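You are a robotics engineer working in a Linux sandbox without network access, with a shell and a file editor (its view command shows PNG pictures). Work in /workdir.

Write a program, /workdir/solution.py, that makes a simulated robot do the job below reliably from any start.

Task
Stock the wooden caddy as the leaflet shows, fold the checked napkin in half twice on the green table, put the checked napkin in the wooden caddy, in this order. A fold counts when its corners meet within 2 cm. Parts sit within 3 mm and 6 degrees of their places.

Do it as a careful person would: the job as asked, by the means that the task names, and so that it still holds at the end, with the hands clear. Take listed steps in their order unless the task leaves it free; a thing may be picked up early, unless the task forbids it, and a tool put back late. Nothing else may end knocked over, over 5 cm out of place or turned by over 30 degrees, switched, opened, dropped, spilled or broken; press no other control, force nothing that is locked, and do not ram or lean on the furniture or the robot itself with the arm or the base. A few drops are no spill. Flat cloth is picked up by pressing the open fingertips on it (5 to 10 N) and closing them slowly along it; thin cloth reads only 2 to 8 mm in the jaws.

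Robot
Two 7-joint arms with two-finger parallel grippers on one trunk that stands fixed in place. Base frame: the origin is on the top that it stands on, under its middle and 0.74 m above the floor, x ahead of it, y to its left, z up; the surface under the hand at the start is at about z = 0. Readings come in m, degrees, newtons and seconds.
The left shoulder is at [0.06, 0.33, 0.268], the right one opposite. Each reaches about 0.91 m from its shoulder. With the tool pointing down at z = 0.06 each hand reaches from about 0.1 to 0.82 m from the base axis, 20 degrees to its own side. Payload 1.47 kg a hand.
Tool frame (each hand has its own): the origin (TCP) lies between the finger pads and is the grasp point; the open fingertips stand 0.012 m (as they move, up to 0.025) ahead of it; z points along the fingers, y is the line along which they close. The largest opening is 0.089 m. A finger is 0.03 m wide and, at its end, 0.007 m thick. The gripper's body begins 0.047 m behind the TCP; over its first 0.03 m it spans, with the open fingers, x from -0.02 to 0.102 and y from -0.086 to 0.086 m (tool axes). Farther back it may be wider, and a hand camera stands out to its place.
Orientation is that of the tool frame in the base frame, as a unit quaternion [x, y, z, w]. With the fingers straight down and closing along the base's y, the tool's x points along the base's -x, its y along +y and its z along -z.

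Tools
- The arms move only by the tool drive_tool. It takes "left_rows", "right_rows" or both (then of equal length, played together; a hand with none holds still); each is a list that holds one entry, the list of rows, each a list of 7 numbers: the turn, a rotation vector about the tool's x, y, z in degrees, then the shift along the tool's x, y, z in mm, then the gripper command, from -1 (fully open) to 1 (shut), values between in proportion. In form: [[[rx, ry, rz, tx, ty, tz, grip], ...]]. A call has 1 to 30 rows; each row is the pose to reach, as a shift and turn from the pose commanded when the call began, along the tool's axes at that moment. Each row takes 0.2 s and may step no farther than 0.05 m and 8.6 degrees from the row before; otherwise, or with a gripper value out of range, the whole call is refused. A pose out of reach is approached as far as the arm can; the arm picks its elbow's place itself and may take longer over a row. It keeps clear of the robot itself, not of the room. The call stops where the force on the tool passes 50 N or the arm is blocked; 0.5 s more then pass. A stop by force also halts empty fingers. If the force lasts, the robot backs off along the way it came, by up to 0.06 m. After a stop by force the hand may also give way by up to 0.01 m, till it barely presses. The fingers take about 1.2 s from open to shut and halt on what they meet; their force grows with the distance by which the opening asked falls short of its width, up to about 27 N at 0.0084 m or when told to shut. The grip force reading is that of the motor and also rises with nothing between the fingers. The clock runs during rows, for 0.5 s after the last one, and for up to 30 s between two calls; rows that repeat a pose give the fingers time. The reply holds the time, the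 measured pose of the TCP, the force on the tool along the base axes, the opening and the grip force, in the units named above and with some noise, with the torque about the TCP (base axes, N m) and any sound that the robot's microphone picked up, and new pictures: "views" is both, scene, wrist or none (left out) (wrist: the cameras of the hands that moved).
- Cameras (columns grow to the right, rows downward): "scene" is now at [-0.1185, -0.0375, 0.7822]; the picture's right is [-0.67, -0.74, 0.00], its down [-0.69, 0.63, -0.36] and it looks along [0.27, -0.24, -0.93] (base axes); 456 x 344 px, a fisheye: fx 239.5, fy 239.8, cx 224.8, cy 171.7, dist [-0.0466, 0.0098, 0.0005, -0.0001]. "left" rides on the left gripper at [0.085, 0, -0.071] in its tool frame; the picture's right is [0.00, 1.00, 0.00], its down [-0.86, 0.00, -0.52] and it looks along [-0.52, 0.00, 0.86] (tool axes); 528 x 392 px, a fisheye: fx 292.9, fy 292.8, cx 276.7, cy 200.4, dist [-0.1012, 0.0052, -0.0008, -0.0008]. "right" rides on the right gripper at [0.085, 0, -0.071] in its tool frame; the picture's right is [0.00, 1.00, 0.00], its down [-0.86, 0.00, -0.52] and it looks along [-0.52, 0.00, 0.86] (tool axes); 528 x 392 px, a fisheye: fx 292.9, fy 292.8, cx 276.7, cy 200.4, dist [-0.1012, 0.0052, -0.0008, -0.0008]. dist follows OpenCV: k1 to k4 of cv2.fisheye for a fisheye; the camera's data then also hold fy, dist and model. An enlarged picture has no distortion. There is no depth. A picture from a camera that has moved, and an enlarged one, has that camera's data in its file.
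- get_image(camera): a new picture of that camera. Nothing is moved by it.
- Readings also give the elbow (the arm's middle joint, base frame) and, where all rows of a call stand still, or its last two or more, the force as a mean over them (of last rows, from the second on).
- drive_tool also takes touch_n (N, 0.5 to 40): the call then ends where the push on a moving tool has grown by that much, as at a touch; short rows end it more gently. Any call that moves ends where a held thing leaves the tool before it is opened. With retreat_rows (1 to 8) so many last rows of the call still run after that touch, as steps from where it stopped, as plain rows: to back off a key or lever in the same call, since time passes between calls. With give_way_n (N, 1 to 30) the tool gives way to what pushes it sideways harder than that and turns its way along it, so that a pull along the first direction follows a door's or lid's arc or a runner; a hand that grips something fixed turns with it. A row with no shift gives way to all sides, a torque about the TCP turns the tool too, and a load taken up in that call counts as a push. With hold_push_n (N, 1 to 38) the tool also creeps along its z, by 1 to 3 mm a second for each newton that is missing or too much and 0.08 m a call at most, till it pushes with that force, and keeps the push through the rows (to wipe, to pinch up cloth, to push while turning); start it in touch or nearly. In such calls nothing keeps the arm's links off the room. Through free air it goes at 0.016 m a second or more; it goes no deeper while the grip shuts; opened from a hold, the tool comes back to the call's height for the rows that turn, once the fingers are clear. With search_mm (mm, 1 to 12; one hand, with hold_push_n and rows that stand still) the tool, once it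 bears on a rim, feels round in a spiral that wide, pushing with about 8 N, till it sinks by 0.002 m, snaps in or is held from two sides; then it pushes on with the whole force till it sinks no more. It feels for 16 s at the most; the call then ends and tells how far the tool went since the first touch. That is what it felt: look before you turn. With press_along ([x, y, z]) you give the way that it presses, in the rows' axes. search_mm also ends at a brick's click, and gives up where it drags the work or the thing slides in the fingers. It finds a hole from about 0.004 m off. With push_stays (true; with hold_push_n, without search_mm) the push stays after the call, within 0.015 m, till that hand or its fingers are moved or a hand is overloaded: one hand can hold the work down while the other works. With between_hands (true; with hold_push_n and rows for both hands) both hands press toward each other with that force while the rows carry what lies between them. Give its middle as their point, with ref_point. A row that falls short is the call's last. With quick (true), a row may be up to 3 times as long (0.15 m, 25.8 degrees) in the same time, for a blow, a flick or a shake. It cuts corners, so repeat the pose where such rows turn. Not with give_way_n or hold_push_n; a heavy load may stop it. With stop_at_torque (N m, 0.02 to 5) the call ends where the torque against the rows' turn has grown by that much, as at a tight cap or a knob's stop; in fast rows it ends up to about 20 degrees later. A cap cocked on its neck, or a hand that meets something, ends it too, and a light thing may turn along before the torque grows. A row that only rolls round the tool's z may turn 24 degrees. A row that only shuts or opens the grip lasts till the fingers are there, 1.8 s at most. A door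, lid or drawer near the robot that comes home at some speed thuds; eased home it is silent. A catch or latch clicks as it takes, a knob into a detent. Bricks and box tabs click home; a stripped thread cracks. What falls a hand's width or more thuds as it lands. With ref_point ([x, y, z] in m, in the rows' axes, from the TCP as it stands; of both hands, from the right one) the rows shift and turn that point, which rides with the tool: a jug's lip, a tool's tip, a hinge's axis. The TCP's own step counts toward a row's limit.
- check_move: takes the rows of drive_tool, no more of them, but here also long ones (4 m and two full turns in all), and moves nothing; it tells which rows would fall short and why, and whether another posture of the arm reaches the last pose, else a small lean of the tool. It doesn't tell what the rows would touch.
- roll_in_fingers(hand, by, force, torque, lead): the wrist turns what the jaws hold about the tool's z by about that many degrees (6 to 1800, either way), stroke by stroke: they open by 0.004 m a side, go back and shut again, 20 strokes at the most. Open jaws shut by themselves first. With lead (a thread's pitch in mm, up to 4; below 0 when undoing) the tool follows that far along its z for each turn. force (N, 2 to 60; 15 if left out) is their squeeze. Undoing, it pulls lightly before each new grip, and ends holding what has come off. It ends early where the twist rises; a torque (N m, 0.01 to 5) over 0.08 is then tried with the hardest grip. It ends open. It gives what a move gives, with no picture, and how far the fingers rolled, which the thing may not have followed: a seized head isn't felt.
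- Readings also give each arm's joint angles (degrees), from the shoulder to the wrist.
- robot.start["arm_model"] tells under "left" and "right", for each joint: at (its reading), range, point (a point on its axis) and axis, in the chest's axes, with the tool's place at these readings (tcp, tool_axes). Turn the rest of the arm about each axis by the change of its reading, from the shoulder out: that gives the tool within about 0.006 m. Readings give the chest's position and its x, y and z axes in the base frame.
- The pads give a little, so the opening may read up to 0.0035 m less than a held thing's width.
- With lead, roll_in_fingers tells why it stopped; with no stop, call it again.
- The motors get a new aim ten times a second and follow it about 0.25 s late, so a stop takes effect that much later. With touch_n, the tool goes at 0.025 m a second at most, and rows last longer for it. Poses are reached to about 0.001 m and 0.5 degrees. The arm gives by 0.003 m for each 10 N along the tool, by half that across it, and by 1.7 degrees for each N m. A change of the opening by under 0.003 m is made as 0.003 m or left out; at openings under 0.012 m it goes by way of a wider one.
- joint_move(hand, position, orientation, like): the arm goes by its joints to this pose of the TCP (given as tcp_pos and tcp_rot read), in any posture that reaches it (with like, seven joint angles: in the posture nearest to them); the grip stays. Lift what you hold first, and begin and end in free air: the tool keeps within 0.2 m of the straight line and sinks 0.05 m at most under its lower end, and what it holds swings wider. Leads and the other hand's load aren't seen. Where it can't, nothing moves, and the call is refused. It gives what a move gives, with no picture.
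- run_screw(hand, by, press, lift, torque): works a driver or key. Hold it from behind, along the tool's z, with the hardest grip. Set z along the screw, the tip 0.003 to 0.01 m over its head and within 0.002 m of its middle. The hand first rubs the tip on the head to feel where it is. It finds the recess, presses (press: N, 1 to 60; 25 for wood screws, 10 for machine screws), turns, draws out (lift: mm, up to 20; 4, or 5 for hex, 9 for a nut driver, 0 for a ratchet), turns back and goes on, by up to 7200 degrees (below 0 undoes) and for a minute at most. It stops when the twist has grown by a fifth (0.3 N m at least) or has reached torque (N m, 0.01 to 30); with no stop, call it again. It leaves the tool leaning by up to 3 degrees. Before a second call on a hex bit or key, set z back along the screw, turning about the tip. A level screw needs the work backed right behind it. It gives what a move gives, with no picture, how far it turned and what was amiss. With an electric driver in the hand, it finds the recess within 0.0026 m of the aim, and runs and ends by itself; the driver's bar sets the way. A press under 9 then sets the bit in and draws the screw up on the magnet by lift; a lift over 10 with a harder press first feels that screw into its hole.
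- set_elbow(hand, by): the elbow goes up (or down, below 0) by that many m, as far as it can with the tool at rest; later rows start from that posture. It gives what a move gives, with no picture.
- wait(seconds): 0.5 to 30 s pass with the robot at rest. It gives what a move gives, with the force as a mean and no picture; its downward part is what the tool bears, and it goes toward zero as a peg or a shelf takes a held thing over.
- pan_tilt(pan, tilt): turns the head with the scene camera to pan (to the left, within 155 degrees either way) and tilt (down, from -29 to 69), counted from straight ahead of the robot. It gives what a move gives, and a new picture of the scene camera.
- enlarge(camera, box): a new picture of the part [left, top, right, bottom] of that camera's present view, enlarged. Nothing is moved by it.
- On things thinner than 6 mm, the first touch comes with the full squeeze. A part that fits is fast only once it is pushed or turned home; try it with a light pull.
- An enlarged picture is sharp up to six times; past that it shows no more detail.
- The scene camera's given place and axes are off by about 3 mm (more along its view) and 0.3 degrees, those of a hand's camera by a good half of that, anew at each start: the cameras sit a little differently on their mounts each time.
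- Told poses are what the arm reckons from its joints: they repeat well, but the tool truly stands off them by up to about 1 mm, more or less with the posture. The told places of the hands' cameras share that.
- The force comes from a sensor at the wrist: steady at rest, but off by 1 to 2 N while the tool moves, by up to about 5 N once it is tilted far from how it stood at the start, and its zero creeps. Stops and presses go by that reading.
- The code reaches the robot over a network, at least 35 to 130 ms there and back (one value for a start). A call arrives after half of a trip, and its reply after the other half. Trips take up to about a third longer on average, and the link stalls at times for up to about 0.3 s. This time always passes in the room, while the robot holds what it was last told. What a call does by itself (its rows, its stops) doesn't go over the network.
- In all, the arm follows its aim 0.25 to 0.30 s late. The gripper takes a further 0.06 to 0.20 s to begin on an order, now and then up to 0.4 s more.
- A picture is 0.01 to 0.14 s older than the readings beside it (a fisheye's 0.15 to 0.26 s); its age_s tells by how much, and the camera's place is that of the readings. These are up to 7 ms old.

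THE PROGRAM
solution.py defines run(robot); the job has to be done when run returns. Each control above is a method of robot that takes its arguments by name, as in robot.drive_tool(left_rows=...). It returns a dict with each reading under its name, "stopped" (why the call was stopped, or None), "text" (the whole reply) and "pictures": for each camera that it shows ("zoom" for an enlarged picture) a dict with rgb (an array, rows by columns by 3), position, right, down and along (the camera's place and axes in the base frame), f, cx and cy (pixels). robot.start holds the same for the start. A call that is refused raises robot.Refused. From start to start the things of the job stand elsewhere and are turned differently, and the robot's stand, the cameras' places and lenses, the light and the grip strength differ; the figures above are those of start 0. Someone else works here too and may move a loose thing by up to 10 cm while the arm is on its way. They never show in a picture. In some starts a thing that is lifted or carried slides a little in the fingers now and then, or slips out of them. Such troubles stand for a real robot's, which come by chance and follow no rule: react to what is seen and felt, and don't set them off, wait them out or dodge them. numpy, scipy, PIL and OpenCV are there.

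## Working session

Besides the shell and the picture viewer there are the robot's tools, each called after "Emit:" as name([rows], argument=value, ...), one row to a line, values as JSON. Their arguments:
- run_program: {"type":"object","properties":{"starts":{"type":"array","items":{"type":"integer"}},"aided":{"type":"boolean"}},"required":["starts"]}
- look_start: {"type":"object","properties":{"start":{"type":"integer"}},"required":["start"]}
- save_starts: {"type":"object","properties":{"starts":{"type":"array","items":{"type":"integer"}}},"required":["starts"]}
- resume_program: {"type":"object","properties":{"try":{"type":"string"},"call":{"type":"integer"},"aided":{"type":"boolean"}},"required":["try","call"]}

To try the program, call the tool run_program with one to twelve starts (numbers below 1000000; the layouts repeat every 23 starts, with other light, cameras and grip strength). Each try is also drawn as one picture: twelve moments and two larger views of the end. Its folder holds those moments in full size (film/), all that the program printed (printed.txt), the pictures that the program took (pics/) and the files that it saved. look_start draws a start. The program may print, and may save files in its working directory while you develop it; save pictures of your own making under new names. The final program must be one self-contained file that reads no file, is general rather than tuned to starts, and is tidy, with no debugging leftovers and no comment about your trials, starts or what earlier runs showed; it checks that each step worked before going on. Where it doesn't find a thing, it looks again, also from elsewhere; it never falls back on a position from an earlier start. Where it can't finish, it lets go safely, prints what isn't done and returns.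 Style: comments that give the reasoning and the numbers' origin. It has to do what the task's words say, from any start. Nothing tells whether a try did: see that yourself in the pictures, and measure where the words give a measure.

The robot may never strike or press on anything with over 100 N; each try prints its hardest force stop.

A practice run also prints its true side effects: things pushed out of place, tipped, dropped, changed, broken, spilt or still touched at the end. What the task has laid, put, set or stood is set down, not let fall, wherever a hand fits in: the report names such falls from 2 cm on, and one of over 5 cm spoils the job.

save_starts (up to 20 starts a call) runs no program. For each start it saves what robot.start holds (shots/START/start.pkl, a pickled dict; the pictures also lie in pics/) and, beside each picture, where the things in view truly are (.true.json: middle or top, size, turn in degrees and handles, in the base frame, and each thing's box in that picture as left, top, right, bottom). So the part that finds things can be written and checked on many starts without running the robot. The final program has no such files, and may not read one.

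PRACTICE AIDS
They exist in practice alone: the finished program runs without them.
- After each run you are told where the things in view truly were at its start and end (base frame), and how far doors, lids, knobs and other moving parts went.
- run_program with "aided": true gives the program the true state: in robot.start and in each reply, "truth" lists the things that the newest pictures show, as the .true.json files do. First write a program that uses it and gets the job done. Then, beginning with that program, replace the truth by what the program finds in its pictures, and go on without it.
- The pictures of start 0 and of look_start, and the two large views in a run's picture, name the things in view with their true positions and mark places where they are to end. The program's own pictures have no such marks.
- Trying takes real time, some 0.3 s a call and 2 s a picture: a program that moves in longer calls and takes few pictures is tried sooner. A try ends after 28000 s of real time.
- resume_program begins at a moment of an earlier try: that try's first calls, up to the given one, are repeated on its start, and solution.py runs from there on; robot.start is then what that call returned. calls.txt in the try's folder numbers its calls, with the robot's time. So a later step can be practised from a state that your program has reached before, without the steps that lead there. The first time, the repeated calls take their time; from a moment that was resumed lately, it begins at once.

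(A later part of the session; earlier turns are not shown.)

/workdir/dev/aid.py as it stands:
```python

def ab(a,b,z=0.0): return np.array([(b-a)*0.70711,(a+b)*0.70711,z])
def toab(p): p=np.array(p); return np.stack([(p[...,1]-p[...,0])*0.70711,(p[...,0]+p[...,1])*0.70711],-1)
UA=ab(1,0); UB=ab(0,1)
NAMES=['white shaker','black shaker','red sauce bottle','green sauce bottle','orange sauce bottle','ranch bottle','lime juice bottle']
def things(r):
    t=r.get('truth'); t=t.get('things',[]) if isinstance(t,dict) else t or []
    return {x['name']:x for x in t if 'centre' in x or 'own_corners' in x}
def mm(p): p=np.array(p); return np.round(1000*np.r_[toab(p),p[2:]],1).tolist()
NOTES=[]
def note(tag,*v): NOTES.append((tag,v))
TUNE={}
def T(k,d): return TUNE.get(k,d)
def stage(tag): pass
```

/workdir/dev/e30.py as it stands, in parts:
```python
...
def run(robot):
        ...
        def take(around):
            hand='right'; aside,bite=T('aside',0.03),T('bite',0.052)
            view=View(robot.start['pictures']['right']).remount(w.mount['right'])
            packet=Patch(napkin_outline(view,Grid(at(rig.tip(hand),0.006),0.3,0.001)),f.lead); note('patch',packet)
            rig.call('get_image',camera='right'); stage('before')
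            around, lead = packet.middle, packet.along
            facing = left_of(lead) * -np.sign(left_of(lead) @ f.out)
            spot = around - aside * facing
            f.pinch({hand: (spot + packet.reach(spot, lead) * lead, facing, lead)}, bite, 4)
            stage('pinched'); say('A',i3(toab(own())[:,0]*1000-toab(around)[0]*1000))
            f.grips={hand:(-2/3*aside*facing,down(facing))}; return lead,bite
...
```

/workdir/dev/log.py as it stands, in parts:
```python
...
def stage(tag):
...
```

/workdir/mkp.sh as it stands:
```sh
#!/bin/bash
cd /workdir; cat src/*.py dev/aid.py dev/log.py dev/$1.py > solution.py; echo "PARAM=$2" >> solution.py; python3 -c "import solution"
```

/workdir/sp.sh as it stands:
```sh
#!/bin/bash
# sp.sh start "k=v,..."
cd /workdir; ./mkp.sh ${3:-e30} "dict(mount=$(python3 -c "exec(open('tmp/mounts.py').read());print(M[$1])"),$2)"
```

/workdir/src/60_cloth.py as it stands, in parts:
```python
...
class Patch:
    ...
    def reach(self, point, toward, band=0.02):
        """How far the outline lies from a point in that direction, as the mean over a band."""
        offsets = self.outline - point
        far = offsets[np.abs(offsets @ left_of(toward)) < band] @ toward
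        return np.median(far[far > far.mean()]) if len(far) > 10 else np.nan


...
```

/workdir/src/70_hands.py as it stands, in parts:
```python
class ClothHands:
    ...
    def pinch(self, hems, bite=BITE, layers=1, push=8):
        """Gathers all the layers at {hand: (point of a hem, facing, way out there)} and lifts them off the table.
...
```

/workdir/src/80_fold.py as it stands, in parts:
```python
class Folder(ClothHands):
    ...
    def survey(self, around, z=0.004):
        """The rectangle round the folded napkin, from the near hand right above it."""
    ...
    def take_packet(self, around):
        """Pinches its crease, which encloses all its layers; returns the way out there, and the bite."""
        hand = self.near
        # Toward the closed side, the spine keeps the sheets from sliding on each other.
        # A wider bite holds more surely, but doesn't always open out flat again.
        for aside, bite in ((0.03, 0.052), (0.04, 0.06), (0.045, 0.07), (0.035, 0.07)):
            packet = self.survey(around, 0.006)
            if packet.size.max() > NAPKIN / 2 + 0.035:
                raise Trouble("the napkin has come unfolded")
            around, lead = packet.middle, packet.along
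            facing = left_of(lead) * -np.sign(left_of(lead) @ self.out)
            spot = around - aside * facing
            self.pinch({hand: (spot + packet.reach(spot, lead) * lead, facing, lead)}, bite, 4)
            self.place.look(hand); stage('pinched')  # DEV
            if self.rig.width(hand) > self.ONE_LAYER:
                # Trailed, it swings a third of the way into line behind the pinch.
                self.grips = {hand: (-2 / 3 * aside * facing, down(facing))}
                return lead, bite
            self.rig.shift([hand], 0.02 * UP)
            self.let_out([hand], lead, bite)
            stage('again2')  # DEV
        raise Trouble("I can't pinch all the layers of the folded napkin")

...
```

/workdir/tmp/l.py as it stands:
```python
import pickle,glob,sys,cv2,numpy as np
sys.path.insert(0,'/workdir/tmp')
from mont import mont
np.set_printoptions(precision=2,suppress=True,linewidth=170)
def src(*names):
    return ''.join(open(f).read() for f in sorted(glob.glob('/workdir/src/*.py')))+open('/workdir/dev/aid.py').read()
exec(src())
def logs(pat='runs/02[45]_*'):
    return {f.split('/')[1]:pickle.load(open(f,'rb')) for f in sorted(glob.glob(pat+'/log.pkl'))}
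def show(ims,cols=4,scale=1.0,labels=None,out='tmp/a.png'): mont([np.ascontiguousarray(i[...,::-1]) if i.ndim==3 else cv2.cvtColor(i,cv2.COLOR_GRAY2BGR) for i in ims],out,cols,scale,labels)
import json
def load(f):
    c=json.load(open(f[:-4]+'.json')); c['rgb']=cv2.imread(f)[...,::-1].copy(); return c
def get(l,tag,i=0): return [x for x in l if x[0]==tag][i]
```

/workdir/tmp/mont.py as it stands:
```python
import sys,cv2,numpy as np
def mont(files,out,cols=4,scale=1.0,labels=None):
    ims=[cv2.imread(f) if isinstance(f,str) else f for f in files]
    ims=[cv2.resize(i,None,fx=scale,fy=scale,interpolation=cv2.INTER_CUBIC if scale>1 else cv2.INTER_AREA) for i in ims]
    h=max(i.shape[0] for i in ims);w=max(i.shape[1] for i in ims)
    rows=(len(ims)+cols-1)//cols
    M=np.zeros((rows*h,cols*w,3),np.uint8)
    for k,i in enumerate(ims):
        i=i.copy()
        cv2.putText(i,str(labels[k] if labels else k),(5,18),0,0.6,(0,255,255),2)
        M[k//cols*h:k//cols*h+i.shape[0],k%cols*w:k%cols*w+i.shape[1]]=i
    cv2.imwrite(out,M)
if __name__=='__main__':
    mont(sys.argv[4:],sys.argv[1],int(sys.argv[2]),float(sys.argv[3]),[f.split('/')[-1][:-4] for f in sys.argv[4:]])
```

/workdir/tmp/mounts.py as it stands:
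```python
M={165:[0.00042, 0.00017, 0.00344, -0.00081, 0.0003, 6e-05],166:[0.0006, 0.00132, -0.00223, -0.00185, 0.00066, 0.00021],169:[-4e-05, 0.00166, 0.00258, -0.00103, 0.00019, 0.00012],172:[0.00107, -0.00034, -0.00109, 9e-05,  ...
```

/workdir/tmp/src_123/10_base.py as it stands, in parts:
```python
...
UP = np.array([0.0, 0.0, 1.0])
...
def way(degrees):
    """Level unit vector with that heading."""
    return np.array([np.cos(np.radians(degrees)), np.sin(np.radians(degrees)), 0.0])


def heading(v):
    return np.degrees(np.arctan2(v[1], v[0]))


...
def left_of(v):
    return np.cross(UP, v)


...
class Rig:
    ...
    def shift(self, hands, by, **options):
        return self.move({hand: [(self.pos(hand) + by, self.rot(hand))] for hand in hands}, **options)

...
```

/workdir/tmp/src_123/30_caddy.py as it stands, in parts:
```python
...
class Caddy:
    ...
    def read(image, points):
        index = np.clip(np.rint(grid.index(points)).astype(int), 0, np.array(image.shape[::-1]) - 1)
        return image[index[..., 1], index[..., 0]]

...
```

```bash
cd /workdir && ./sp.sh 165 "bite=0.06,bias=-0.2,tol=0.12,rise=0.0019,push=10"
```

```text
(no output)
```

Emit:
resume_program(try="123_start165", call=265, aided=true)

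```text
start 165: the program ran to its end; ended at 474 s after 19 calls; force stops 0; side effects: none; picture: runs/128_start165/film.png
truly, at the start (base frame, m): white shaker middle [0.717, -0.297, 0.048], turned 135.0 degrees; black shaker middle [0.674, -0.419, 0.048], turned 135.0 degrees; red sauce bottle middle [0.552, -0.462, 0.055], turned 135.0 degrees; green sauce bottle middle [0.729, -0.364, 0.055], turned 135.0 degrees; orange sauce bottle middle [0.607, -0.407, 0.055], turned 135.0 degrees; ranch bottle middle [0.662, -0.352, 0.055], turned 135.0 degrees; lime juice bottle middle [0.619, -0.474, 0.055], turned 135.0 degrees; checked napkin middle [0.194, 0.027, 0.014], its own corners [[0.247, 0.031, 0.001], [0.231, -0.055, 0.004], [0.12, -0.092, 0.001], [0.168, 0.155, 0.001]], 35% lying open; green table top [0.214, -0.26, 0.0], turned 135.0 degrees; wooden caddy top [0.508, -0.227, 0.006], turned 135.0 degrees; wooden caddy middle [0.486, -0.249, 0.015], turned 135.0 degrees; table caddy leaflet middle [0.186, -0.633, 0.133], turned 132.0 degrees; bottle board middle [0.654, -0.399, 0.004], turned 135.0 degrees
truly, at the end (base frame, m): white shaker middle [0.478, -0.425, 0.048], turned 136.0 degrees; black shaker middle [0.45, -0.396, 0.048], turned 139.0 degrees; red sauce bottle middle [0.421, -0.368, 0.055], turned 142.0 degrees; green sauce bottle middle [0.393, -0.339, 0.055], turned 141.0 degrees; orange sauce bottle middle [0.364, -0.311, 0.055], turned 135.0 degrees; ranch bottle middle [0.337, -0.283, 0.055], turned 135.0 degrees; lime juice bottle middle [0.309, -0.254, 0.055], turned 136.0 degrees; checked napkin middle [0.496, -0.226, 0.01], its own corners [[0.387, -0.221, 0.008], [0.388, -0.217, 0.008], [0.381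, -0.221, 0.007], [0.388, -0.221, 0.009]], 25% lying open; green table top [0.214, -0.26, 0.0], turned 135.0 degrees; wooden caddy top [0.507, -0.226, 0.006], turned 135.0 degrees; wooden caddy middle [0.485, -0.248, 0.015], turned 135.0 degrees; bottle board middle [0.654, -0.399, 0.004], turned 135.0 degrees; soup bowl middle [0.368, 0.679, 0.194], turned -135.0 degrees
P(171,177 0.93) 
 before@2 -7,-11 2,-6 3,-6 M13 | rw5.9[-5,-5,-18:1.4] 
 pinched@10 -7,-11 2,-2 3,-4 M13 | A 83,80,73,82 
 carried@14 2,-8 -1,-3 -2,-4 M8 | W5.9 
 tray@17 2,-8 -3,-3 -2,-4 M8 | W(290,314) tray [0.7, -1.5, 0.0] 0.0 room [4.3, -4.2, 6.0] [44. 21.] [0.167 0.172] elb-164@18 real 156
```

```bash
cd /workdir && ./sp.sh 165 "bite=0.056"
```

```text
(no output)
```

Emit:
resume_program(try="123_start165", call=265, aided=true)

```text
start 165: the program ran to its end; ended at 466 s after 17 calls; force stops 0; side effects: none; picture: runs/129_start165/film.png
truly, at the start (base frame, m): white shaker middle [0.717, -0.297, 0.048], turned 135.0 degrees; black shaker middle [0.674, -0.419, 0.048], turned 135.0 degrees; red sauce bottle middle [0.552, -0.462, 0.055], turned 135.0 degrees; green sauce bottle middle [0.729, -0.364, 0.055], turned 135.0 degrees; orange sauce bottle middle [0.607, -0.407, 0.055], turned 135.0 degrees; ranch bottle middle [0.662, -0.352, 0.055], turned 135.0 degrees; lime juice bottle middle [0.619, -0.474, 0.055], turned 135.0 degrees; checked napkin middle [0.194, 0.027, 0.014], its own corners [[0.247, 0.031, 0.001], [0.231, -0.055, 0.004], [0.12, -0.092, 0.001], [0.168, 0.155, 0.001]], 35% lying open; green table top [0.214, -0.26, 0.0], turned 135.0 degrees; wooden caddy top [0.508, -0.227, 0.006], turned 135.0 degrees; wooden caddy middle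 [0.486, -0.249, 0.015], turned 135.0 degrees; table caddy leaflet middle [0.186, -0.633, 0.133], turned 132.0 degrees; bottle board middle [0.654, -0.399, 0.004], turned 135.0 degrees
truly, at the end (base frame, m): white shaker middle [0.478, -0.425, 0.048], turned 136.0 degrees; black shaker middle [0.45, -0.396, 0.048], turned 139.0 degrees; red sauce bottle middle [0.421, -0.368, 0.055], turned 142.0 degrees; green sauce bottle middle [0.393, -0.339, 0.055], turned 141.0 degrees; orange sauce bottle middle [0.364, -0.311, 0.055], turned 135.0 degrees; ranch bottle middle [0.337, -0.283, 0.055], turned 135.0 degrees; lime juice bottle middle [0.309, -0.254, 0.055], turned 136.0 degrees; checked napkin middle [0.499, -0.228, 0.01], its own corners [[0.39, -0.223, 0.008], [0.391, -0.22, 0.008], [0.385, -0.224, 0.007], [0.391, -0.223, 0.009]], 25% lying open; green table top [0.214, -0.26, 0.0], turned 135.0 degrees; wooden caddy top [0.507, -0.226, 0.006], turned 135.0 degrees; wooden caddy middle [0.485, -0.248, 0.015], turned 135.0 degrees; bottle board middle [0.654, -0.399, 0.004], turned 135.0 degrees; soup bowl middle [0.368, 0.679, 0.194], turned -135.0 degrees
P(171,177 0.93) 
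 before@2 -7,-11 2,-6 3,-6 M13 | rw5.9[-1:2.5] 
 pinched@8 -7,-11 1,-4 1,-4 M13 | A 79,78,71,79 
 carried@12 1,-7 -2,-2 -1,-3 M7 | W5.9 
 tray@15 1,-7 -2,-2 -1,-3 M7 | W(290,314) tray [0.7, -1.5, 0.0] 0.0 room [1.0, -4.1, 6.0] [49. 23.] [0.167 0.171] elb-162@16 real 103
```

```bash
cd /workdir && ./sp.sh 165 "bite=0.064"
```

```text
(no output)
```

Emit:
resume_program(try="123_start165", call=265, aided=true)

```text
start 165: the program ran to its end; ended at 471 s after 17 calls; force stops 0; side effects: none; picture: runs/130_start165/film.png
truly, at the start (base frame, m): white shaker middle [0.717, -0.297, 0.048], turned 135.0 degrees; black shaker middle [0.674, -0.419, 0.048], turned 135.0 degrees; red sauce bottle middle [0.552, -0.462, 0.055], turned 135.0 degrees; green sauce bottle middle [0.729, -0.364, 0.055], turned 135.0 degrees; orange sauce bottle middle [0.607, -0.407, 0.055], turned 135.0 degrees; ranch bottle middle [0.662, -0.352, 0.055], turned 135.0 degrees; lime juice bottle middle [0.619, -0.474, 0.055], turned 135.0 degrees; checked napkin middle [0.194, 0.027, 0.014], its own corners [[0.247, 0.031, 0.001], [0.231, -0.055, 0.004], [0.12, -0.092, 0.001], [0.168, 0.155, 0.001]], 35% lying open; green table top [0.214, -0.26, 0.0], turned 135.0 degrees; wooden caddy top [0.508, -0.227, 0.006], turned 135.0 degrees; wooden caddy middle [0.486, -0.249, 0.015], turned 135.0 degrees; table caddy leaflet middle [0.186, -0.633, 0.133], turned 132.0 degrees; bottle board middle [0.654, -0.399, 0.004], turned 135.0 degrees
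truly, at the end (base frame, m): white shaker middle [0.478, -0.425, 0.048], turned 136.0 degrees; black shaker middle [0.45, -0.396, 0.048], turned 139.0 degrees; red sauce bottle middle [0.421, -0.368, 0.055], turned 142.0 degrees; green sauce bottle middle [0.393, -0.339, 0.055], turned 141.0 degrees; orange sauce bottle middle [0.364, -0.311, 0.055], turned 135.0 degrees; ranch bottle middle [0.337, -0.283, 0.055], turned 135.0 degrees; lime juice bottle middle [0.309, -0.254, 0.055], turned 136.0 degrees; checked napkin middle [0.502, -0.229, 0.01], its own corners [[0.393, -0.221, 0.008], [0.393, -0.216, 0.008], [0.388, -0.221, 0.007], [0.394, -0.221, 0.009]], 25% lying open; green table top [0.214, -0.26, 0.0], turned 135.0 degrees; wooden caddy top [0.507, -0.226, 0.006], turned 135.0 degrees; wooden caddy middle [0.485, -0.248, 0.015], turned 135.0 degrees; bottle board middle [0.654, -0.399, 0.004], turned 135.0 degrees; soup bowl middle [0.368, 0.679, 0.194], turned -135.0 degrees
P(171,177 0.93) 
 before@2 -7,-11 2,-6 3,-6 M13 | rw4.9[8:2.5] 
 pinched@8 -6,-11 3,-3 4,-5 M13 | A 86,83,77,86 
 carried@12 0,-7 -1,-3 -1,-4 M7 | W4.9 
 tray@15 0,-7 -4,-3 -4,-4 M7 | W(290,313) tray [0.7, -1.5, 0.0] 0.0 room [-0.6, -3.5, 6.0] [49. 22.] [0.165 0.171] elb-163@16 real 142
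```

```bash
cd /workdir && ./sp.sh 165 "bite=0.068"
```

```text
(no output)
```

Emit:
resume_program(try="123_start165", call=265, aided=true)

```text
start 165: the program ran to its end; ended at 467 s after 17 calls; force stops 0; side effects: none; picture: runs/131_start165/film.png
truly, at the start (base frame, m): white shaker middle [0.717, -0.297, 0.048], turned 135.0 degrees; black shaker middle [0.674, -0.419, 0.048], turned 135.0 degrees; red sauce bottle middle [0.552, -0.462, 0.055], turned 135.0 degrees; green sauce bottle middle [0.729, -0.364, 0.055], turned 135.0 degrees; orange sauce bottle middle [0.607, -0.407, 0.055], turned 135.0 degrees; ranch bottle middle [0.662, -0.352, 0.055], turned 135.0 degrees; lime juice bottle middle [0.619, -0.474, 0.055], turned 135.0 degrees; checked napkin middle [0.194, 0.027, 0.014], its own corners [[0.247, 0.031, 0.001], [0.231, -0.055, 0.004], [0.12, -0.092, 0.001], [0.168, 0.155, 0.001]], 35% lying open; green table top [0.214, -0.26, 0.0], turned 135.0 degrees; wooden caddy top [0.508, -0.227, 0.006], turned 135.0 degrees; wooden caddy middle [0.486, -0.249, 0.015], turned 135.0 degrees; table caddy leaflet middle [0.186, -0.633, 0.133], turned 132.0 degrees; bottle board middle [0.654, -0.399, 0.004], turned 135.0 degrees
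truly, at the end (base frame, m): white shaker middle [0.478, -0.425, 0.048], turned 136.0 degrees; black shaker middle [0.45, -0.396, 0.048], turned 139.0 degrees; red sauce bottle middle [0.421, -0.368, 0.055], turned 142.0 degrees; green sauce bottle middle [0.393, -0.339, 0.055], turned 141.0 degrees; orange sauce bottle middle [0.364, -0.311, 0.055], turned 135.0 degrees; ranch bottle middle [0.337, -0.283, 0.055], turned 135.0 degrees; lime juice bottle middle [0.309, -0.254, 0.055], turned 136.0 degrees; checked napkin middle [0.503, -0.228, 0.01], its own corners [[0.394, -0.224, 0.008], [0.395, -0.22, 0.008], [0.39, -0.224, 0.007], [0.394, -0.225, 0.009]], 24% lying open; green table top [0.214, -0.26, 0.0], turned 135.0 degrees; wooden caddy top [0.507, -0.226, 0.006], turned 135.0 degrees; wooden caddy middle [0.485, -0.248, 0.015], turned 135.0 degrees; bottle board middle [0.654, -0.399, 0.004], turned 135.0 degrees; soup bowl middle [0.368, 0.679, 0.194], turned -135.0 degrees
P(171,177 0.93) 
 before@2 -7,-11 2,-6 3,-6 M13 | rw4.9[13:2.5] 
 pinched@8 -7,-11 1,-3 2,-4 M13 | A 91,88,81,90 
 carried@12 1,-6 -2,-4 -2,-4 M6 | W4.9 
 tray@15 1,-6 -3,-4 -2,-4 M6 | W(290,313) tray [0.7, -1.5, 0.0] 0.0 room [-1.9, -2.2, 6.0] [52. 25.] [0.165 0.172] elb-165@16 real 108
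```

```bash
cd /workdir && python3 - <<'E'
s=open('dev/e30.py').read()
s=s.replace("""            around, lead = packet.middle, packet.along
            facing""","""            if T('first',0):
                around, lead = packet.middle, packet.along
                facing = left_of(lead) * -np.sign(left_of(lead) @ f.out)
                spot = around - aside * facing
                f.pinch({hand: (spot + packet.reach(spot, lead) * lead, facing, lead)}, T('first',0), 4)
                stage('pinched')
                rig.shift([hand], T('lift',0.02) * UP+T('draw',0)*lead); lo([hand], lead, T('first',0)); packet=f.survey(around,0.006); stage('again2')
            around, lead = packet.middle, packet.along
            facing""")
open('dev/e30.py','w').write(s)
E
./sp.sh 165 "first=0.052,bite=0.062"
```

```text
(no output)
```

Emit:
resume_program(try="123_start165", call=265, aided=true)

```text
start 165: the program ran to its end; ended at 482 s after 29 calls; force stops 0; side effects: none; picture: runs/132_start165/film.png
truly, at the start (base frame, m): white shaker middle [0.717, -0.297, 0.048], turned 135.0 degrees; black shaker middle [0.674, -0.419, 0.048], turned 135.0 degrees; red sauce bottle middle [0.552, -0.462, 0.055], turned 135.0 degrees; green sauce bottle middle [0.729, -0.364, 0.055], turned 135.0 degrees; orange sauce bottle middle [0.607, -0.407, 0.055], turned 135.0 degrees; ranch bottle middle [0.662, -0.352, 0.055], turned 135.0 degrees; lime juice bottle middle [0.619, -0.474, 0.055], turned 135.0 degrees; checked napkin middle [0.194, 0.027, 0.014], its own corners [[0.247, 0.031, 0.001], [0.231, -0.055, 0.004], [0.12, -0.092, 0.001], [0.168, 0.155, 0.001]], 35% lying open; green table top [0.214, -0.26, 0.0], turned 135.0 degrees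; wooden caddy top [0.508, -0.227, 0.006], turned 135.0 degrees; wooden caddy middle [0.486, -0.249, 0.015], turned 135.0 degrees; table caddy leaflet middle [0.186, -0.633, 0.133], turned 132.0 degrees; bottle board middle [0.654, -0.399, 0.004], turned 135.0 degrees
truly, at the end (base frame, m): white shaker middle [0.478, -0.425, 0.048], turned 136.0 degrees; black shaker middle [0.45, -0.396, 0.048], turned 139.0 degrees; red sauce bottle middle [0.421, -0.368, 0.055], turned 142.0 degrees; green sauce bottle middle [0.393, -0.339, 0.055], turned 141.0 degrees; orange sauce bottle middle [0.364, -0.311, 0.055], turned 135.0 degrees; ranch bottle middle [0.337, -0.283, 0.055], turned 135.0 degrees; lime juice bottle middle [0.309, -0.254, 0.055], turned 136.0 degrees; checked napkin middle [0.498, -0.22, 0.015], its own corners [[0.396, -0.199, 0.008], [0.397, -0.188, 0.008], [0.38, -0.185, 0.007], [0.402, -0.202, 0.01]], 23% lying open; green table top [0.214, -0.26, 0.0], turned 135.0 degrees; wooden caddy top [0.507, -0.226, 0.006], turned 135.0 degrees; wooden caddy middle [0.485, -0.248, 0.015], turned 135.0 degrees; bottle board middle [0.654, -0.399, 0.004], turned 135.0 degrees; soup bowl middle [0.368, 0.679, 0.194], turned -135.0 degrees
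P(171,177 0.93) 
 before@2 -7,-11 2,-6 3,-6 M13 | rw12.4[7:2.5] 
 pinched@8 -6,-12 2,-4 4,-5 M14 | P(171,173 0.91) 
 again2@14 -6,-12 3,-4 4,-6 M14 | rw3.2[7:2.5] 
 pinched@20 -6,-14 -3,1 4,-4 M16 | A 97,93,87,90 
 carried@24 15,-9 -13,-5 -6,-8 M29 | W3.2 
 tray@27 14,-10 -13,-6 -7,-8 M28 | W(290,313) tray [0.7, -3.0, 0.0] 0.0 room [16.2, 1.1, 6.0] [20. 17.] [0.172 0.167] elb-163@28 real 170
```

```bash
cd /workdir && ./sp.sh 165 "first=0.051,bite=0.062,lift=0.01"
```

```text
(no output)
```

Emit:
resume_program(try="123_start165", call=265, aided=true)

```text
start 165: the program ran to its end; ended at 486 s after 29 calls; force stops 0; side effects: none; picture: runs/133_start165/film.png
truly, at the start (base frame, m): white shaker middle [0.717, -0.297, 0.048], turned 135.0 degrees; black shaker middle [0.674, -0.419, 0.048], turned 135.0 degrees; red sauce bottle middle [0.552, -0.462, 0.055], turned 135.0 degrees; green sauce bottle middle [0.729, -0.364, 0.055], turned 135.0 degrees; orange sauce bottle middle [0.607, -0.407, 0.055], turned 135.0 degrees; ranch bottle middle [0.662, -0.352, 0.055], turned 135.0 degrees; lime juice bottle middle [0.619, -0.474, 0.055], turned 135.0 degrees; checked napkin middle [0.194, 0.027, 0.014], its own corners [[0.247, 0.031, 0.001], [0.231, -0.055, 0.004], [0.12, -0.092, 0.001], [0.168, 0.155, 0.001]], 35% lying open; green table top [0.214, -0.26, 0.0], turned 135.0 degrees; wooden caddy top [0.508, -0.227, 0.006], turned 135.0 degrees; wooden caddy middle [0.486, -0.249, 0.015], turned 135.0 degrees; table caddy leaflet middle [0.186, -0.633, 0.133], turned 132.0 degrees; bottle board middle [0.654, -0.399, 0.004], turned 135.0 degrees
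truly, at the end (base frame, m): white shaker middle [0.478, -0.425, 0.048], turned 136.0 degrees; black shaker middle [0.45, -0.396, 0.048], turned 139.0 degrees; red sauce bottle middle [0.421, -0.368, 0.055], turned 142.0 degrees; green sauce bottle middle [0.393, -0.339, 0.055], turned 141.0 degrees; orange sauce bottle middle [0.364, -0.311, 0.055], turned 135.0 degrees; ranch bottle middle [0.337, -0.283, 0.055], turned 135.0 degrees; lime juice bottle middle [0.309, -0.254, 0.055], turned 136.0 degrees; checked napkin middle [0.498, -0.226, 0.012], its own corners [[0.387, -0.231, 0.008], [0.389, -0.222, 0.008], [0.381, -0.22, 0.007], [0.398, -0.242, 0.01]], 25% lying open; green table top [0.214, -0.26, 0.0], turned 135.0 degrees; wooden caddy top [0.507, -0.226, 0.006], turned 135.0 degrees; wooden caddy middle [0.485, -0.248, 0.015], turned 135.0 degrees; bottle board middle [0.654, -0.399, 0.004], turned 135.0 degrees; soup bowl middle [0.368, 0.679, 0.194], turned -135.0 degrees
P(171,177 0.93) 
 before@2 -7,-11 2,-6 3,-6 M13 | rw12.4[1:2.5] 
 pinched@8 -9,-11 -1,-2 3,-6 M14 | P(171,171 0.92) 
 again2@14 -9,-11 -1,-2 3,-6 M14 | rw4.9[6:2.5] 
 pinched@20 -10,-11 -10,-1 4,-5 M15 | A 78,74,64,64 
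 carried@24 6,-5 -20,-7 -5,-6 M26 | W4.9 
 tray@27 7,-4 -20,-8 -5,-8 M28 | W(290,313) tray [-0.0, -2.2, 0.0] -0.3 room [6.7, -3.6, 6.0] [42. 27.] [0.173 0.173] elb-164@28 real 193
```

```bash
cd /workdir && sed -n 46,400p src/50_stock.py; sed -n 1,50p src/40_bottles.py
```

```text
            caddy = search_caddy(view, reach, first, roughly)
            if caddy:
                self.caddy = caddy
                return
        raise Trouble("I can't find the caddy's holes")


class Stocker:
    """Puts the seven things in their holes with the hand on the caddy's side."""

    GRIP = 0.056           # TCP above the foot: the gripper's body then clears the 0.101 m tall neighbours
    HOVER = 0.16           # open fingertips pass over the bottles
    CARRY = 0.205          # a held bottle passes over them even after sliding by 4 cm
    SURVEY = 0.28

    def __init__(self, place):
        self.place, self.rig = place, place.rig
        self.hand = "right" if place.caddy.middle[1] < 0 else "left"
        self.standing = {}                                  # kind: foot, of those not yet stocked

    @property
    def facing(self):
        """The camera then stands over the empty holes, and the fingers close across the row."""
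        return -self.place.caddy.along

    def view_from(self, pos, facing=None, **options):
        self.rig.go(self.hand, pos, down(self.facing if facing is None else facing), rest=2, **options)
        return self.place.look(self.hand)

    def calibrate(self):
        """The holes leave 1 mm of play, less than the hand camera's error; so that is measured first."""
        place = self.place
        for _ in range(3):
            spot, sightings = at(place.caddy.middle, 0.22), []
            for facing in (-self.facing, self.facing):
                self.rig.swing(self.hand, at(spot, 0.28), facing)
                view = self.view_from(spot, facing)
                sightings.append((view, measure_holes(view, place.caddy)))
            if all(len(centres) >= 3 for _, centres in sightings):
                place.mount[self.hand] = fit_mount(sightings, place.caddy)
                place.caddy = place.caddy.fitted({**sightings[0][1], **sightings[1][1]})
                return
            self.rig.go(self.hand, place.PARK[self.hand])
            place.find_caddy()
        raise Trouble("I can't see the caddy's holes from close by")

    def survey(self, kind, attempt):
        """Looks from above for all that is still to stock, around the caddy until `kind` shows."""
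        caddy = self.place.caddy
        todo = LEAFLET[LEAFLET.index(kind):]
        spots = [caddy.tray + far * caddy.along + side * caddy.front
                 for far in (-0.2, -0.1, 0.05, 0.2) for side in (-0.04, 0.08)]
        for spot in np.roll(spots, -attempt, 0):
            if 0.25 < apart(spot, SHOULDER[self.hand]) < 0.7:
                self.rig.go(self.hand, at(self.rig.pos(self.hand), self.SURVEY))
                found = search_bottles(self.view_from(at(spot, self.SURVEY)), todo, spot, 0.24)
                self.standing = {each: foot for each, (foot, rating) in found.items() if rating > 0.25}
                if kind in self.standing:
                    return

    def grip_facing(self, kind):
        """A turn of the hand at which the open fingers, 5 cm to each side with their links, have room."""
        foot = self.standing[kind]
        others = np.array([at(p - foot) for each, p in self.standing.items() if each is not kind] + [[1, 1, 0]])

        def room(facing):
            return np.hypot(others @ facing, np.maximum(np.abs(others @ left_of(facing)) - 0.045, 0)).min()

        facings = [way(heading(self.facing) + turn) for turn in (0, 20, -20, 40, -40, 60, -60, 80, -80, 100, -100)]
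        return max((f for f in facings if abs(self.rig.wrist_angle(self.hand, foot, f)) < 165),
                   key=lambda facing: min(room(facing), 0.03))

    def locate(self, kind):
        """Ends with the open hand over the thing, just seen there; returns its foot."""
        for attempt in range(8):
            if kind not in self.standing:
                self.survey(kind, attempt)
                if kind not in self.standing:
                    break
            guess, facing = self.standing[kind], self.grip_facing(kind)
            over = at(guess, self.HOVER)
            views = [self.view_from(over + ahead * facing, facing, opening=0.055) for ahead in (0.06, 0)]
            foot, rating = search_bottles(views[1], [kind], guess, 0.04)[kind]
            if rating < 0.28:
                del self.standing[kind]
                continue
            self.standing[kind] = foot = snap_bottle(views, kind, foot)
            if apart(foot, guess) < 0.012:                  # else it has been moved, maybe between the views
                return foot
        raise Trouble(f"I can't find the {kind.name} standing anywhere")

    def holds(self):
        """Body or, after a slide, shoulder."""
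        return 0.014 < self.rig.width(self.hand) < 0.034

    def pick(self, kind):
        rig, hand = self.rig, self.hand
        foot = self.locate(kind)
        rig.go(hand, at(foot, self.HOVER - 0.02))
        rig.go(hand, foot + self.GRIP * UP, touch_n=6)
        if rig.pos(hand)[2] < foot[2] + self.GRIP + 0.004:  # nothing was in the fingers' way
            rig.stay(hand, opening=0)
            if self.holds() and not rig.go(hand, at(foot, self.CARRY)) and self.holds():
                return True
        self.withdraw()
        return False

    def withdraw(self):
        self.rig.stay(self.hand, opening=0.048)
        self.rig.go(self.hand, at(self.rig.pos(self.hand), max(self.HOVER, self.rig.pos(self.hand)[2])))

    def insert(self, kind, number):
        """Sets the held thing down on the floor of its hole; False if it left the hand on the way."""
        place, rig, hand = self.place, self.rig, self.hand
        for _ in range(6):
            rig.go(hand, at(rig.pos(hand), self.CARRY))
            view = self.view_from(at(place.caddy.hole(number), self.CARRY))
            if not self.holds():
                return False
            centres = measure_holes(view, place.caddy, number)
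            if number not in centres:
                rig.go(hand, at(place.caddy.middle, self.SURVEY), rest=2)
                place.find_caddy(number)
                continue
            place.caddy = place.caddy.fitted(centres)
            foot = held_foot(view, kind, rig.pos(hand), rig.rot(hand))
            rot = down(self.facing)
            seat = at(place.caddy.hole(number), HOLE_FLOOR) - rot.apply(foot)
            # The second, short move takes out what the first leaves over.
            rig.go(hand, at(seat, 0.14), rot)
            rig.go(hand, at(seat, 0.135), rot)
            rig.go(hand, seat - 0.007 * UP, rot, touch_n=5)
            halfway = seat[2] + (BLOCK_TOP - HOLE_FLOOR) / 2
            if self.holds() and rig.pos(hand)[2] > halfway:             # it stands on the rim
                rig.stay(hand, 3, hold_push_n=5, search_mm=4)
            if self.holds() and rig.pos(hand)[2] < halfway:
                return True
        raise Trouble(f"the {kind.name} won't go into its hole")

    def stands_in_hole(self, kind, number):
        """From above, its top hides the hole's wooden floor, and the caddy is still where it was."""
        caddy = self.place.caddy
        hole = caddy.hole(number)
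        view = self.view_from(at(hole, self.CARRY) + 0.05 * self.facing)
        top = view.sample(at(hole, HOLE_FLOOR + kind.profile[-1, 0]) + level_shifts(0.004, 5))
        block = view.sample(hole + lattice(span(caddy.front, 0.018, 2), span(caddy.along, 0.015, 2)))
        note('stands', woodness(top).mean(), woodness(block).mean(), len(measure_holes(view, caddy, number + 1)))  # DEV
        return woodness(top).mean() < 0.3 < woodness(block).mean() and (
            number == HOLES - 1 or number + 1 in measure_holes(view, caddy, number + 1))

    def stock(self, kind, number):
        for _ in range(6):
            if self.pick(kind):
                seated = self.insert(kind, number)
                self.withdraw()
                del self.standing[kind]
                if seated and self.stands_in_hole(kind, number):
                    return
        raise Trouble(f"I can't get the {kind.name} into its hole")

    def put_down(self):
        """Stands a thing that is still in the hand on the tray's floor."""
        if self.holds() and self.rig.opening[self.hand] == 0:
            self.rig.move({self.hand: [(at(spot, self.CARRY), down(self.facing))
                                       for spot in (self.rig.pos(self.hand), self.place.caddy.tray)]})
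            self.rig.go(self.hand, self.place.caddy.tray + (self.GRIP - 0.01) * UP, touch_n=5)
        self.withdraw()


# ---------------------------------------------------------------------------
# The bottles and shakers
# ---------------------------------------------------------------------------
RADIUS = 0.015
BOARD_TOP = 0.008
BODY_SPOTS = 15        # spots at which a body's tone is read: five heights by three sides
# Profiles as (height, radius), measured in a side view.
BOTTLE = 0.001 * np.array([(1.5, 14.6), (10, 15), (20, 15), (30, 15), (40, 15), (50, 15), (61, 15), (65, 14.2),
                           (71, 11.4), (77.5, 8.8), (85, 8.8), (92.7, 8.8)])
SHAKER = 0.001 * np.array([(1.5, 14.6), (10, 15), (20, 15), (30, 15), (40, 15), (50, 15), (61, 15), (65, 13.7),
                           (71, 13.5), (75, 11.4), (78, 7.5)])


class Kind:
    """One of the things to stock, with its tone and by how much light and gloss change its colour."""

    def __init__(self, name, profile, tone, spread):
        self.name, self.profile, self.tone = name, profile, np.array(tone)
        self.spread = np.array([spread, spread, 0.55])

    def likeness(self, tones, parts=3):
        """0 to 1; with parts=2 brightness is left out."""
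        return np.nan_to_num(np.exp(-np.sum(((tones - self.tone) / self.spread)[..., :parts] ** 2, -1)))


# The leaflet's steps, which fill the holes from left to right as the caddy's labels say too.
LEAFLET = [Kind("salt", SHAKER, (0.09, 0.06, 0.3), 0.12), Kind("pepper", SHAKER, (0.08, 0.11, -0.95), 0.16),
           Kind("hot sauce", BOTTLE, (0.9, -0.02, 0.0), 0.35), Kind("mild sauce", BOTTLE, (-0.26, -0.35, -0.3), 0.25),
           Kind("smoky sauce", BOTTLE, (0.59, -0.4, 0.27), 0.25), Kind("ranch", BOTTLE, (-0.17, 0.39, -0.15), 0.22),
           Kind("lime juice", BOTTLE, (0.18, -0.85, 0.1), 0.4)]


def silhouette(view, profile, foot, axis=UP):
    """Points of a bottle's outline with their normals, and spots on its near side, then on its top."""
    eye = view.eye - foot
    height = eye @ axis
    far = np.linalg.norm(eye - height * axis) + 1e-9
    near = unit(eye - height * axis + 1e-9 * view.axes[0])
    side = np.cross(axis, near)
    # Candidates lie on the profile's circles, among them where the sight grazes the body.
    graze = np.arccos(min(RADIUS / far, 0.9))
    turn = np.r_[np.linspace(-graze, graze, 9)[:-1], np.linspace(graze, 2 * np.pi - graze, 11)[:-1]]
    radial = np.tile(np.outer(np.cos(turn), near) + np.outer(np.sin(turn), side), (len(profile), 1))
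    levels, radii = np.repeat(profile, len(turn), 0).T
    points = radii[:, None] * radial + levels[:, None] * axis
    # One is on the outline if the line of sight through it cuts none of the circles.
    rays = points - eye
    cuts = eye + rays[:, None] * ((profile[:, 0] - height) / (levels[:, None] - height + 1e-9))[..., None]
```

```bash
cd /workdir && ls runs | tr '\n' ' ' | cut -c1-100; ls shots | head -3; python3 - <<'E'
import json,glob
f=sorted(glob.glob('shots/*/pics/*scene*.true.json'))[0]
t=json.load(open(f)); t=t['things'] if isinstance(t,dict) and 'things' in t else t
for x in t:
    if 'red sauce' in x['name'] or 'white' in x['name'] or 'leaflet' in x['name'] or 'place' in json.dumps(x): print(x)
E
for d in runs/0[0-9][0-9]_*; do if [ -f $d/log.pkl ] && grep -q "get_image" $d/calls.txt && [ $(wc -l < $d/calls.txt) -gt 230 ]; then echo -n "$d "; fi; done | cut -c1-1500
```

```text
003_start4 004_start0 005_start0 006_start0 007_start0 008_start0 008_start1 008_start2 008_start3 0
0
1
10
{'name': 'white shaker', 'centre': [0.717, -0.297, 0.048], 'size': [0.03, 0.03, 0.079], 'yaw': 135.0, 'tilt': 0, 'foot_top_z': [0.008, 0.087], 'box': [138, 61, 150, 78]}
{'name': 'red sauce bottle', 'centre': [0.552, -0.462, 0.055], 'size': [0.03, 0.03, 0.093], 'yaw': 135.0, 'tilt': 0, 'foot_top_z': [0.008, 0.101], 'box': [188, 57, 198, 75]}
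{'name': 'table caddy leaflet', 'centre': [0.249, -0.608, 0.133], 'size': [0.42, 0.193, 0.265], 'yaw': 127.0, 'tilt': 0, 'foot_top_z': [0.0, 0.265], 'box': [262, 68, 295, 140]}
runs/041_start44 runs/082_start100 runs/082_start91 runs/082_start92 runs/082_start93 runs/082_start94 runs/082_start95 runs/082_start96 runs/082_start97 runs/082_start98 runs/082_start99 runs/083_start100 runs/084_start100 runs/085_start100 runs/099_start104 runs/099_start105 runs/099_start106 runs/099_start107 runs/099_start108 runs/099_start109 runs/099_start110 runs/099_start111 runs/099_start112 runs/099_start113 runs/099_start114 runs/099_start115 
```

```bash
cd /workdir && cat > tmp/yaw.py <<'E'
exec(open('tmp/l.py').read())
for r in sys.argv[1:]:
    L,N=pickle.load(open(glob.glob(f'runs/{r}')[0]+'/log.pkl','rb')); print(r)
    for n in NAMES:
        seq=[]
        for c,p,t,h in L[:45]:
            if n in t:
                x=t[n]; s=f"z{x['centre'][2]*1000:.0f}:{x['yaw']:.0f}/{x['tilt']}"
                if not seq or seq[-1]!=s: seq.append(s)
        print('  ',n[:6],' '.join(seq))
E
python3 tmp/yaw.py 099_start104 099_start105 099_start106 099_start107 099_start108
```

```text
099_start104
   white  z48:135/0 z188:135/1 z48:135/0
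   black  z48:135/0 z188:135/0 z48:135/0
   red sa z55:135/0 z196:136/1 z55:137/0
   green  z55:135/0 z194:135/1 z55:134/0
   orange z55:135/0 z194:135/0 z55:136/0
   ranch  z55:135/0 z196:135/1 z55:135/0
   lime j z55:135/0 z196:135/1 z55:135/0
099_start105
   white  z48:135/0 z188:135/0 z48:135/0
   black  z48:135/0 z188:135/1 z48:135/0
   red sa z55:135/0 z196:135/1 z55:135/0
   green  z55:135/0 z195:135/1 z55:135/0
   orange z55:135/0 z194:135/1 z55:136/0
   ranch  z55:135/0 z195:135/1 z55:135/0
   lime j z55:135/0 z196:135/0 z55:135/0
099_start106
   white  z48:135/0 z189:135/1 z48:135/0
   black  z48:135/0 z188:136/0 z48:136/0
   red sa z55:135/0 z195:135/0 z55:135/0
   green  z55:135/0 z196:135/0 z55:135/0
   orange z55:135/0 z195:135/1 z55:135/0
   ranch  z55:135/0 z197:135/0 z55:135/0
   lime j z55:135/0 z196:135/0 z55:135/0
099_start107
   white  z48:135/0 z189:135/1 z48:135/0 z48:136/0
   black  z48:135/0 z189:135/0 z48:135/0 z48:136/0
   red sa z55:135/0 z195:135/1 z55:136/0
   green  z55:135/0 z194:135/1 z55:135/0 z55:136/0
   orange z55:135/0 z195:135/0 z55:137/0
   ranch  z55:135/0 z196:135/1 z55:136/0
   lime j z55:135/0 z196:135/1 z55:135/0
099_start108
   white  z48:135/0 z189:136/1 z48:136/0
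   black  z48:135/0 z189:135/1 z48:135/0
   red sa z55:135/0 z195:135/0 z55:135/0
   green  z55:135/0 z195:135/1 z55:137/0
   orange z55:135/0 z196:135/1 z55:135/0
   ranch  z55:135/0 z205:135/0 z55:135/0
   lime j z55:135/0 z195:135/1 z55:136/0
```

View /workdir/runs/123_start172/film.png

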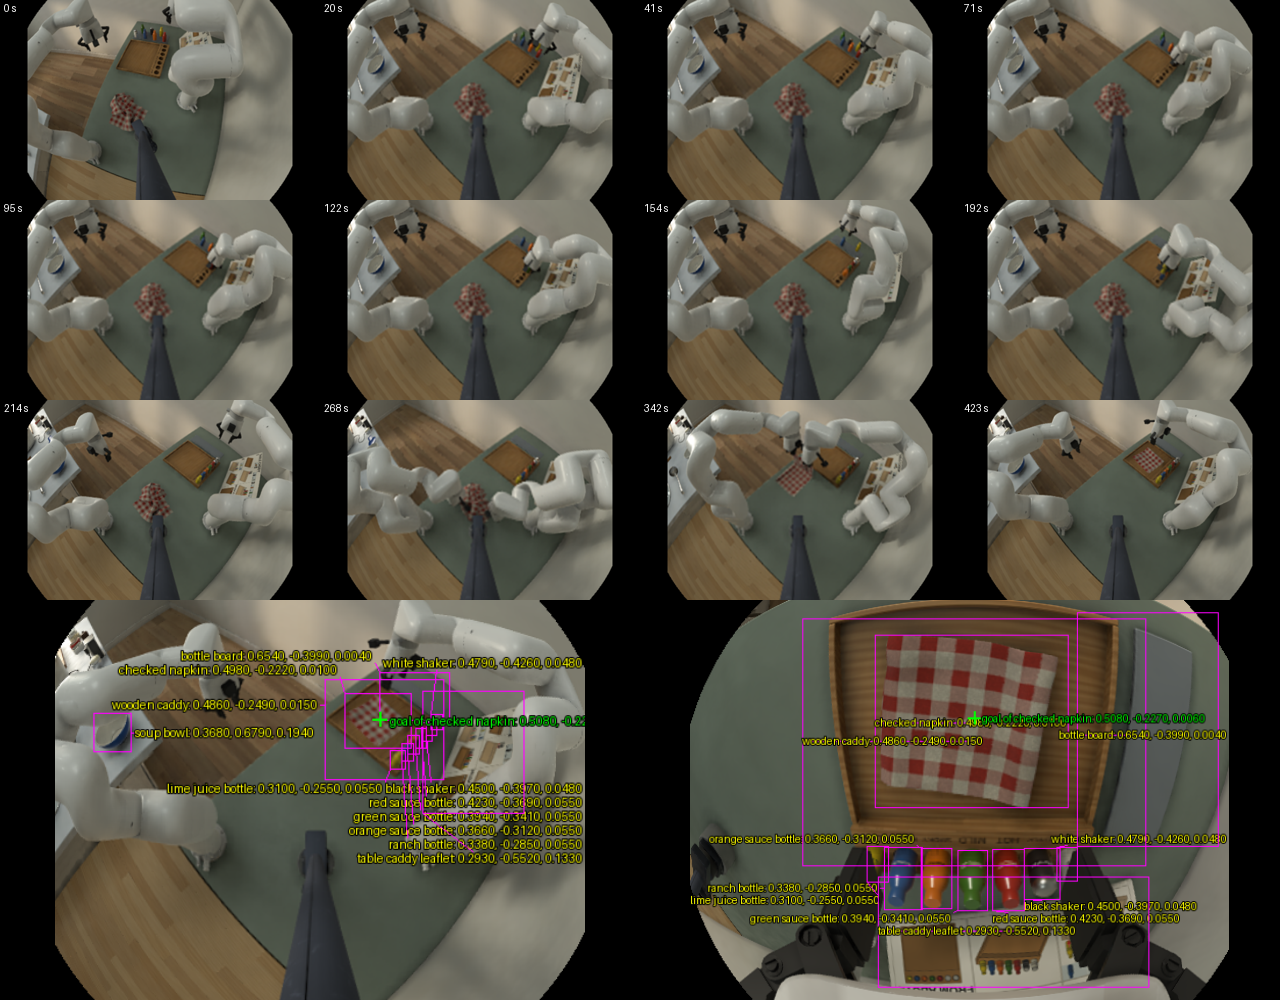

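```bash
cd /workdir && cat > tmp/yaw.py <<'E'
exec(open('tmp/l.py').read())
for d in sorted(sum([glob.glob(f'runs/{r}') for r in sys.argv[1:]],[])):
    L,N=pickle.load(open(d+'/log.pkl','rb')); out=[]
    for n in NAMES:
        seq=[];ys=[]
        for i,(c,p,t,h) in enumerate(L):
            if n in t:
                x=t[n]; s=f"z{x['centre'][2]*1000:.0f}:{x['yaw']:.0f}/{x['tilt']}"; ys.append(x['yaw'])
                if not seq or seq[-1].split('@')[0]!=s: seq.append(s+f'@{i}')
        if ys and np.abs(np.array(ys)-135).max()>2.5: out.append(n[:6]+' '+' '.join(seq))
    print(d,' | '.join(out))
E
python3 tmp/yaw.py '099_*' '082_*'
```

```text
runs/082_start100 ranch  z55:135/0@0 z195:141/1@27 z55:141/0@28
runs/082_start91 orange z55:135/0@0 z195:140/1@23 z55:140/0@24
runs/082_start92 red sa z55:135/0@0 z197:135/1@15 z55:138/0@16 | green  z55:135/0@0 z196:141/0@19 z55:141/0@20
runs/082_start93 
runs/082_start94 
runs/082_start95 ranch  z55:135/0@0 z196:131/1@27 z55:132/0@28 | lime j z55:135/0@0 z196:135/1@31 z55:138/0@32
runs/082_start96 
runs/082_start97 green  z55:135/0@0 z195:141/1@22 z55:141/0@23
runs/082_start98 
runs/082_start99 
runs/099_start104 
runs/099_start105 
runs/099_start106 
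runs/099_start107 
runs/099_start108 
runs/099_start109 
runs/099_start110 
runs/099_start111 green  z55:135/0@0 z192:146/1@22 z55:147/0@23 | orange z55:135/0@0 z195:128/1@26 z55:128/0@27
runs/099_start112 white  z48:135/0@0 z189:139/0@7 z48:140/0@8 | red sa z55:135/0@0 z195:139/0@15 z55:139/0@16
runs/099_start113 lime j z55:135/0@0 z195:140/1@31 z55:140/0@32
runs/099_start114 orange z55:135/0@0 z196:135/1@23 z55:138/0@24 | lime j z55:135/0@0 z197:141/0@31 z55:141/0@32
runs/099_start115 red sa z55:135/0@0 z167:143/1@15 z55:143/0@16 | green  z55:135/0@0 z195:141/0@19 z55:142/0@20 | ranch  z55:135/0@0 z194:135/0@27 z55:141/0@28
```

```bash
cd /workdir && python3 - <<'E'
def rep(p,a,b):
    s=open(p).read()
    assert s.count(a)==1,(p,a,s.count(a))
    open(p,'w').write(s.replace(a,b))
rep('src/80_fold.py',"""        # A wider bite holds more surely, but doesn't always open out flat again.
        for aside, bite in ((0.03, 0.052), (0.04, 0.06), (0.045, 0.07), (0.035, 0.07)):""",
"""        # Under 55 mm of bite the inner layers stay out of the pleat; from 70 mm on it wedges and rumples.
        for aside, bite in ((0.03, 0.062), (0.04, 0.07), (0.045, 0.07), (0.035, 0.07)):""")
rep('src/50_stock.py','''        """The camera then stands over the empty holes, and the fingers close across the row."""
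        return -self.place.caddy.along''','''        """The camera then stands over the empty holes, and the fingers close across the row.

        Gripped square to the row, the bottles creep round by 5.6 degrees; turned so far, the hand keeps them true."""
        return way(heading(-self.place.caddy.along) + 5.6)''')
E
cat dev/full.py; ./mk.sh full
```

```text
_run=run
def run(robot):
    try: _run(robot)
    except Exception: say(traceback.format_exc()[-600:])
    finish()
```

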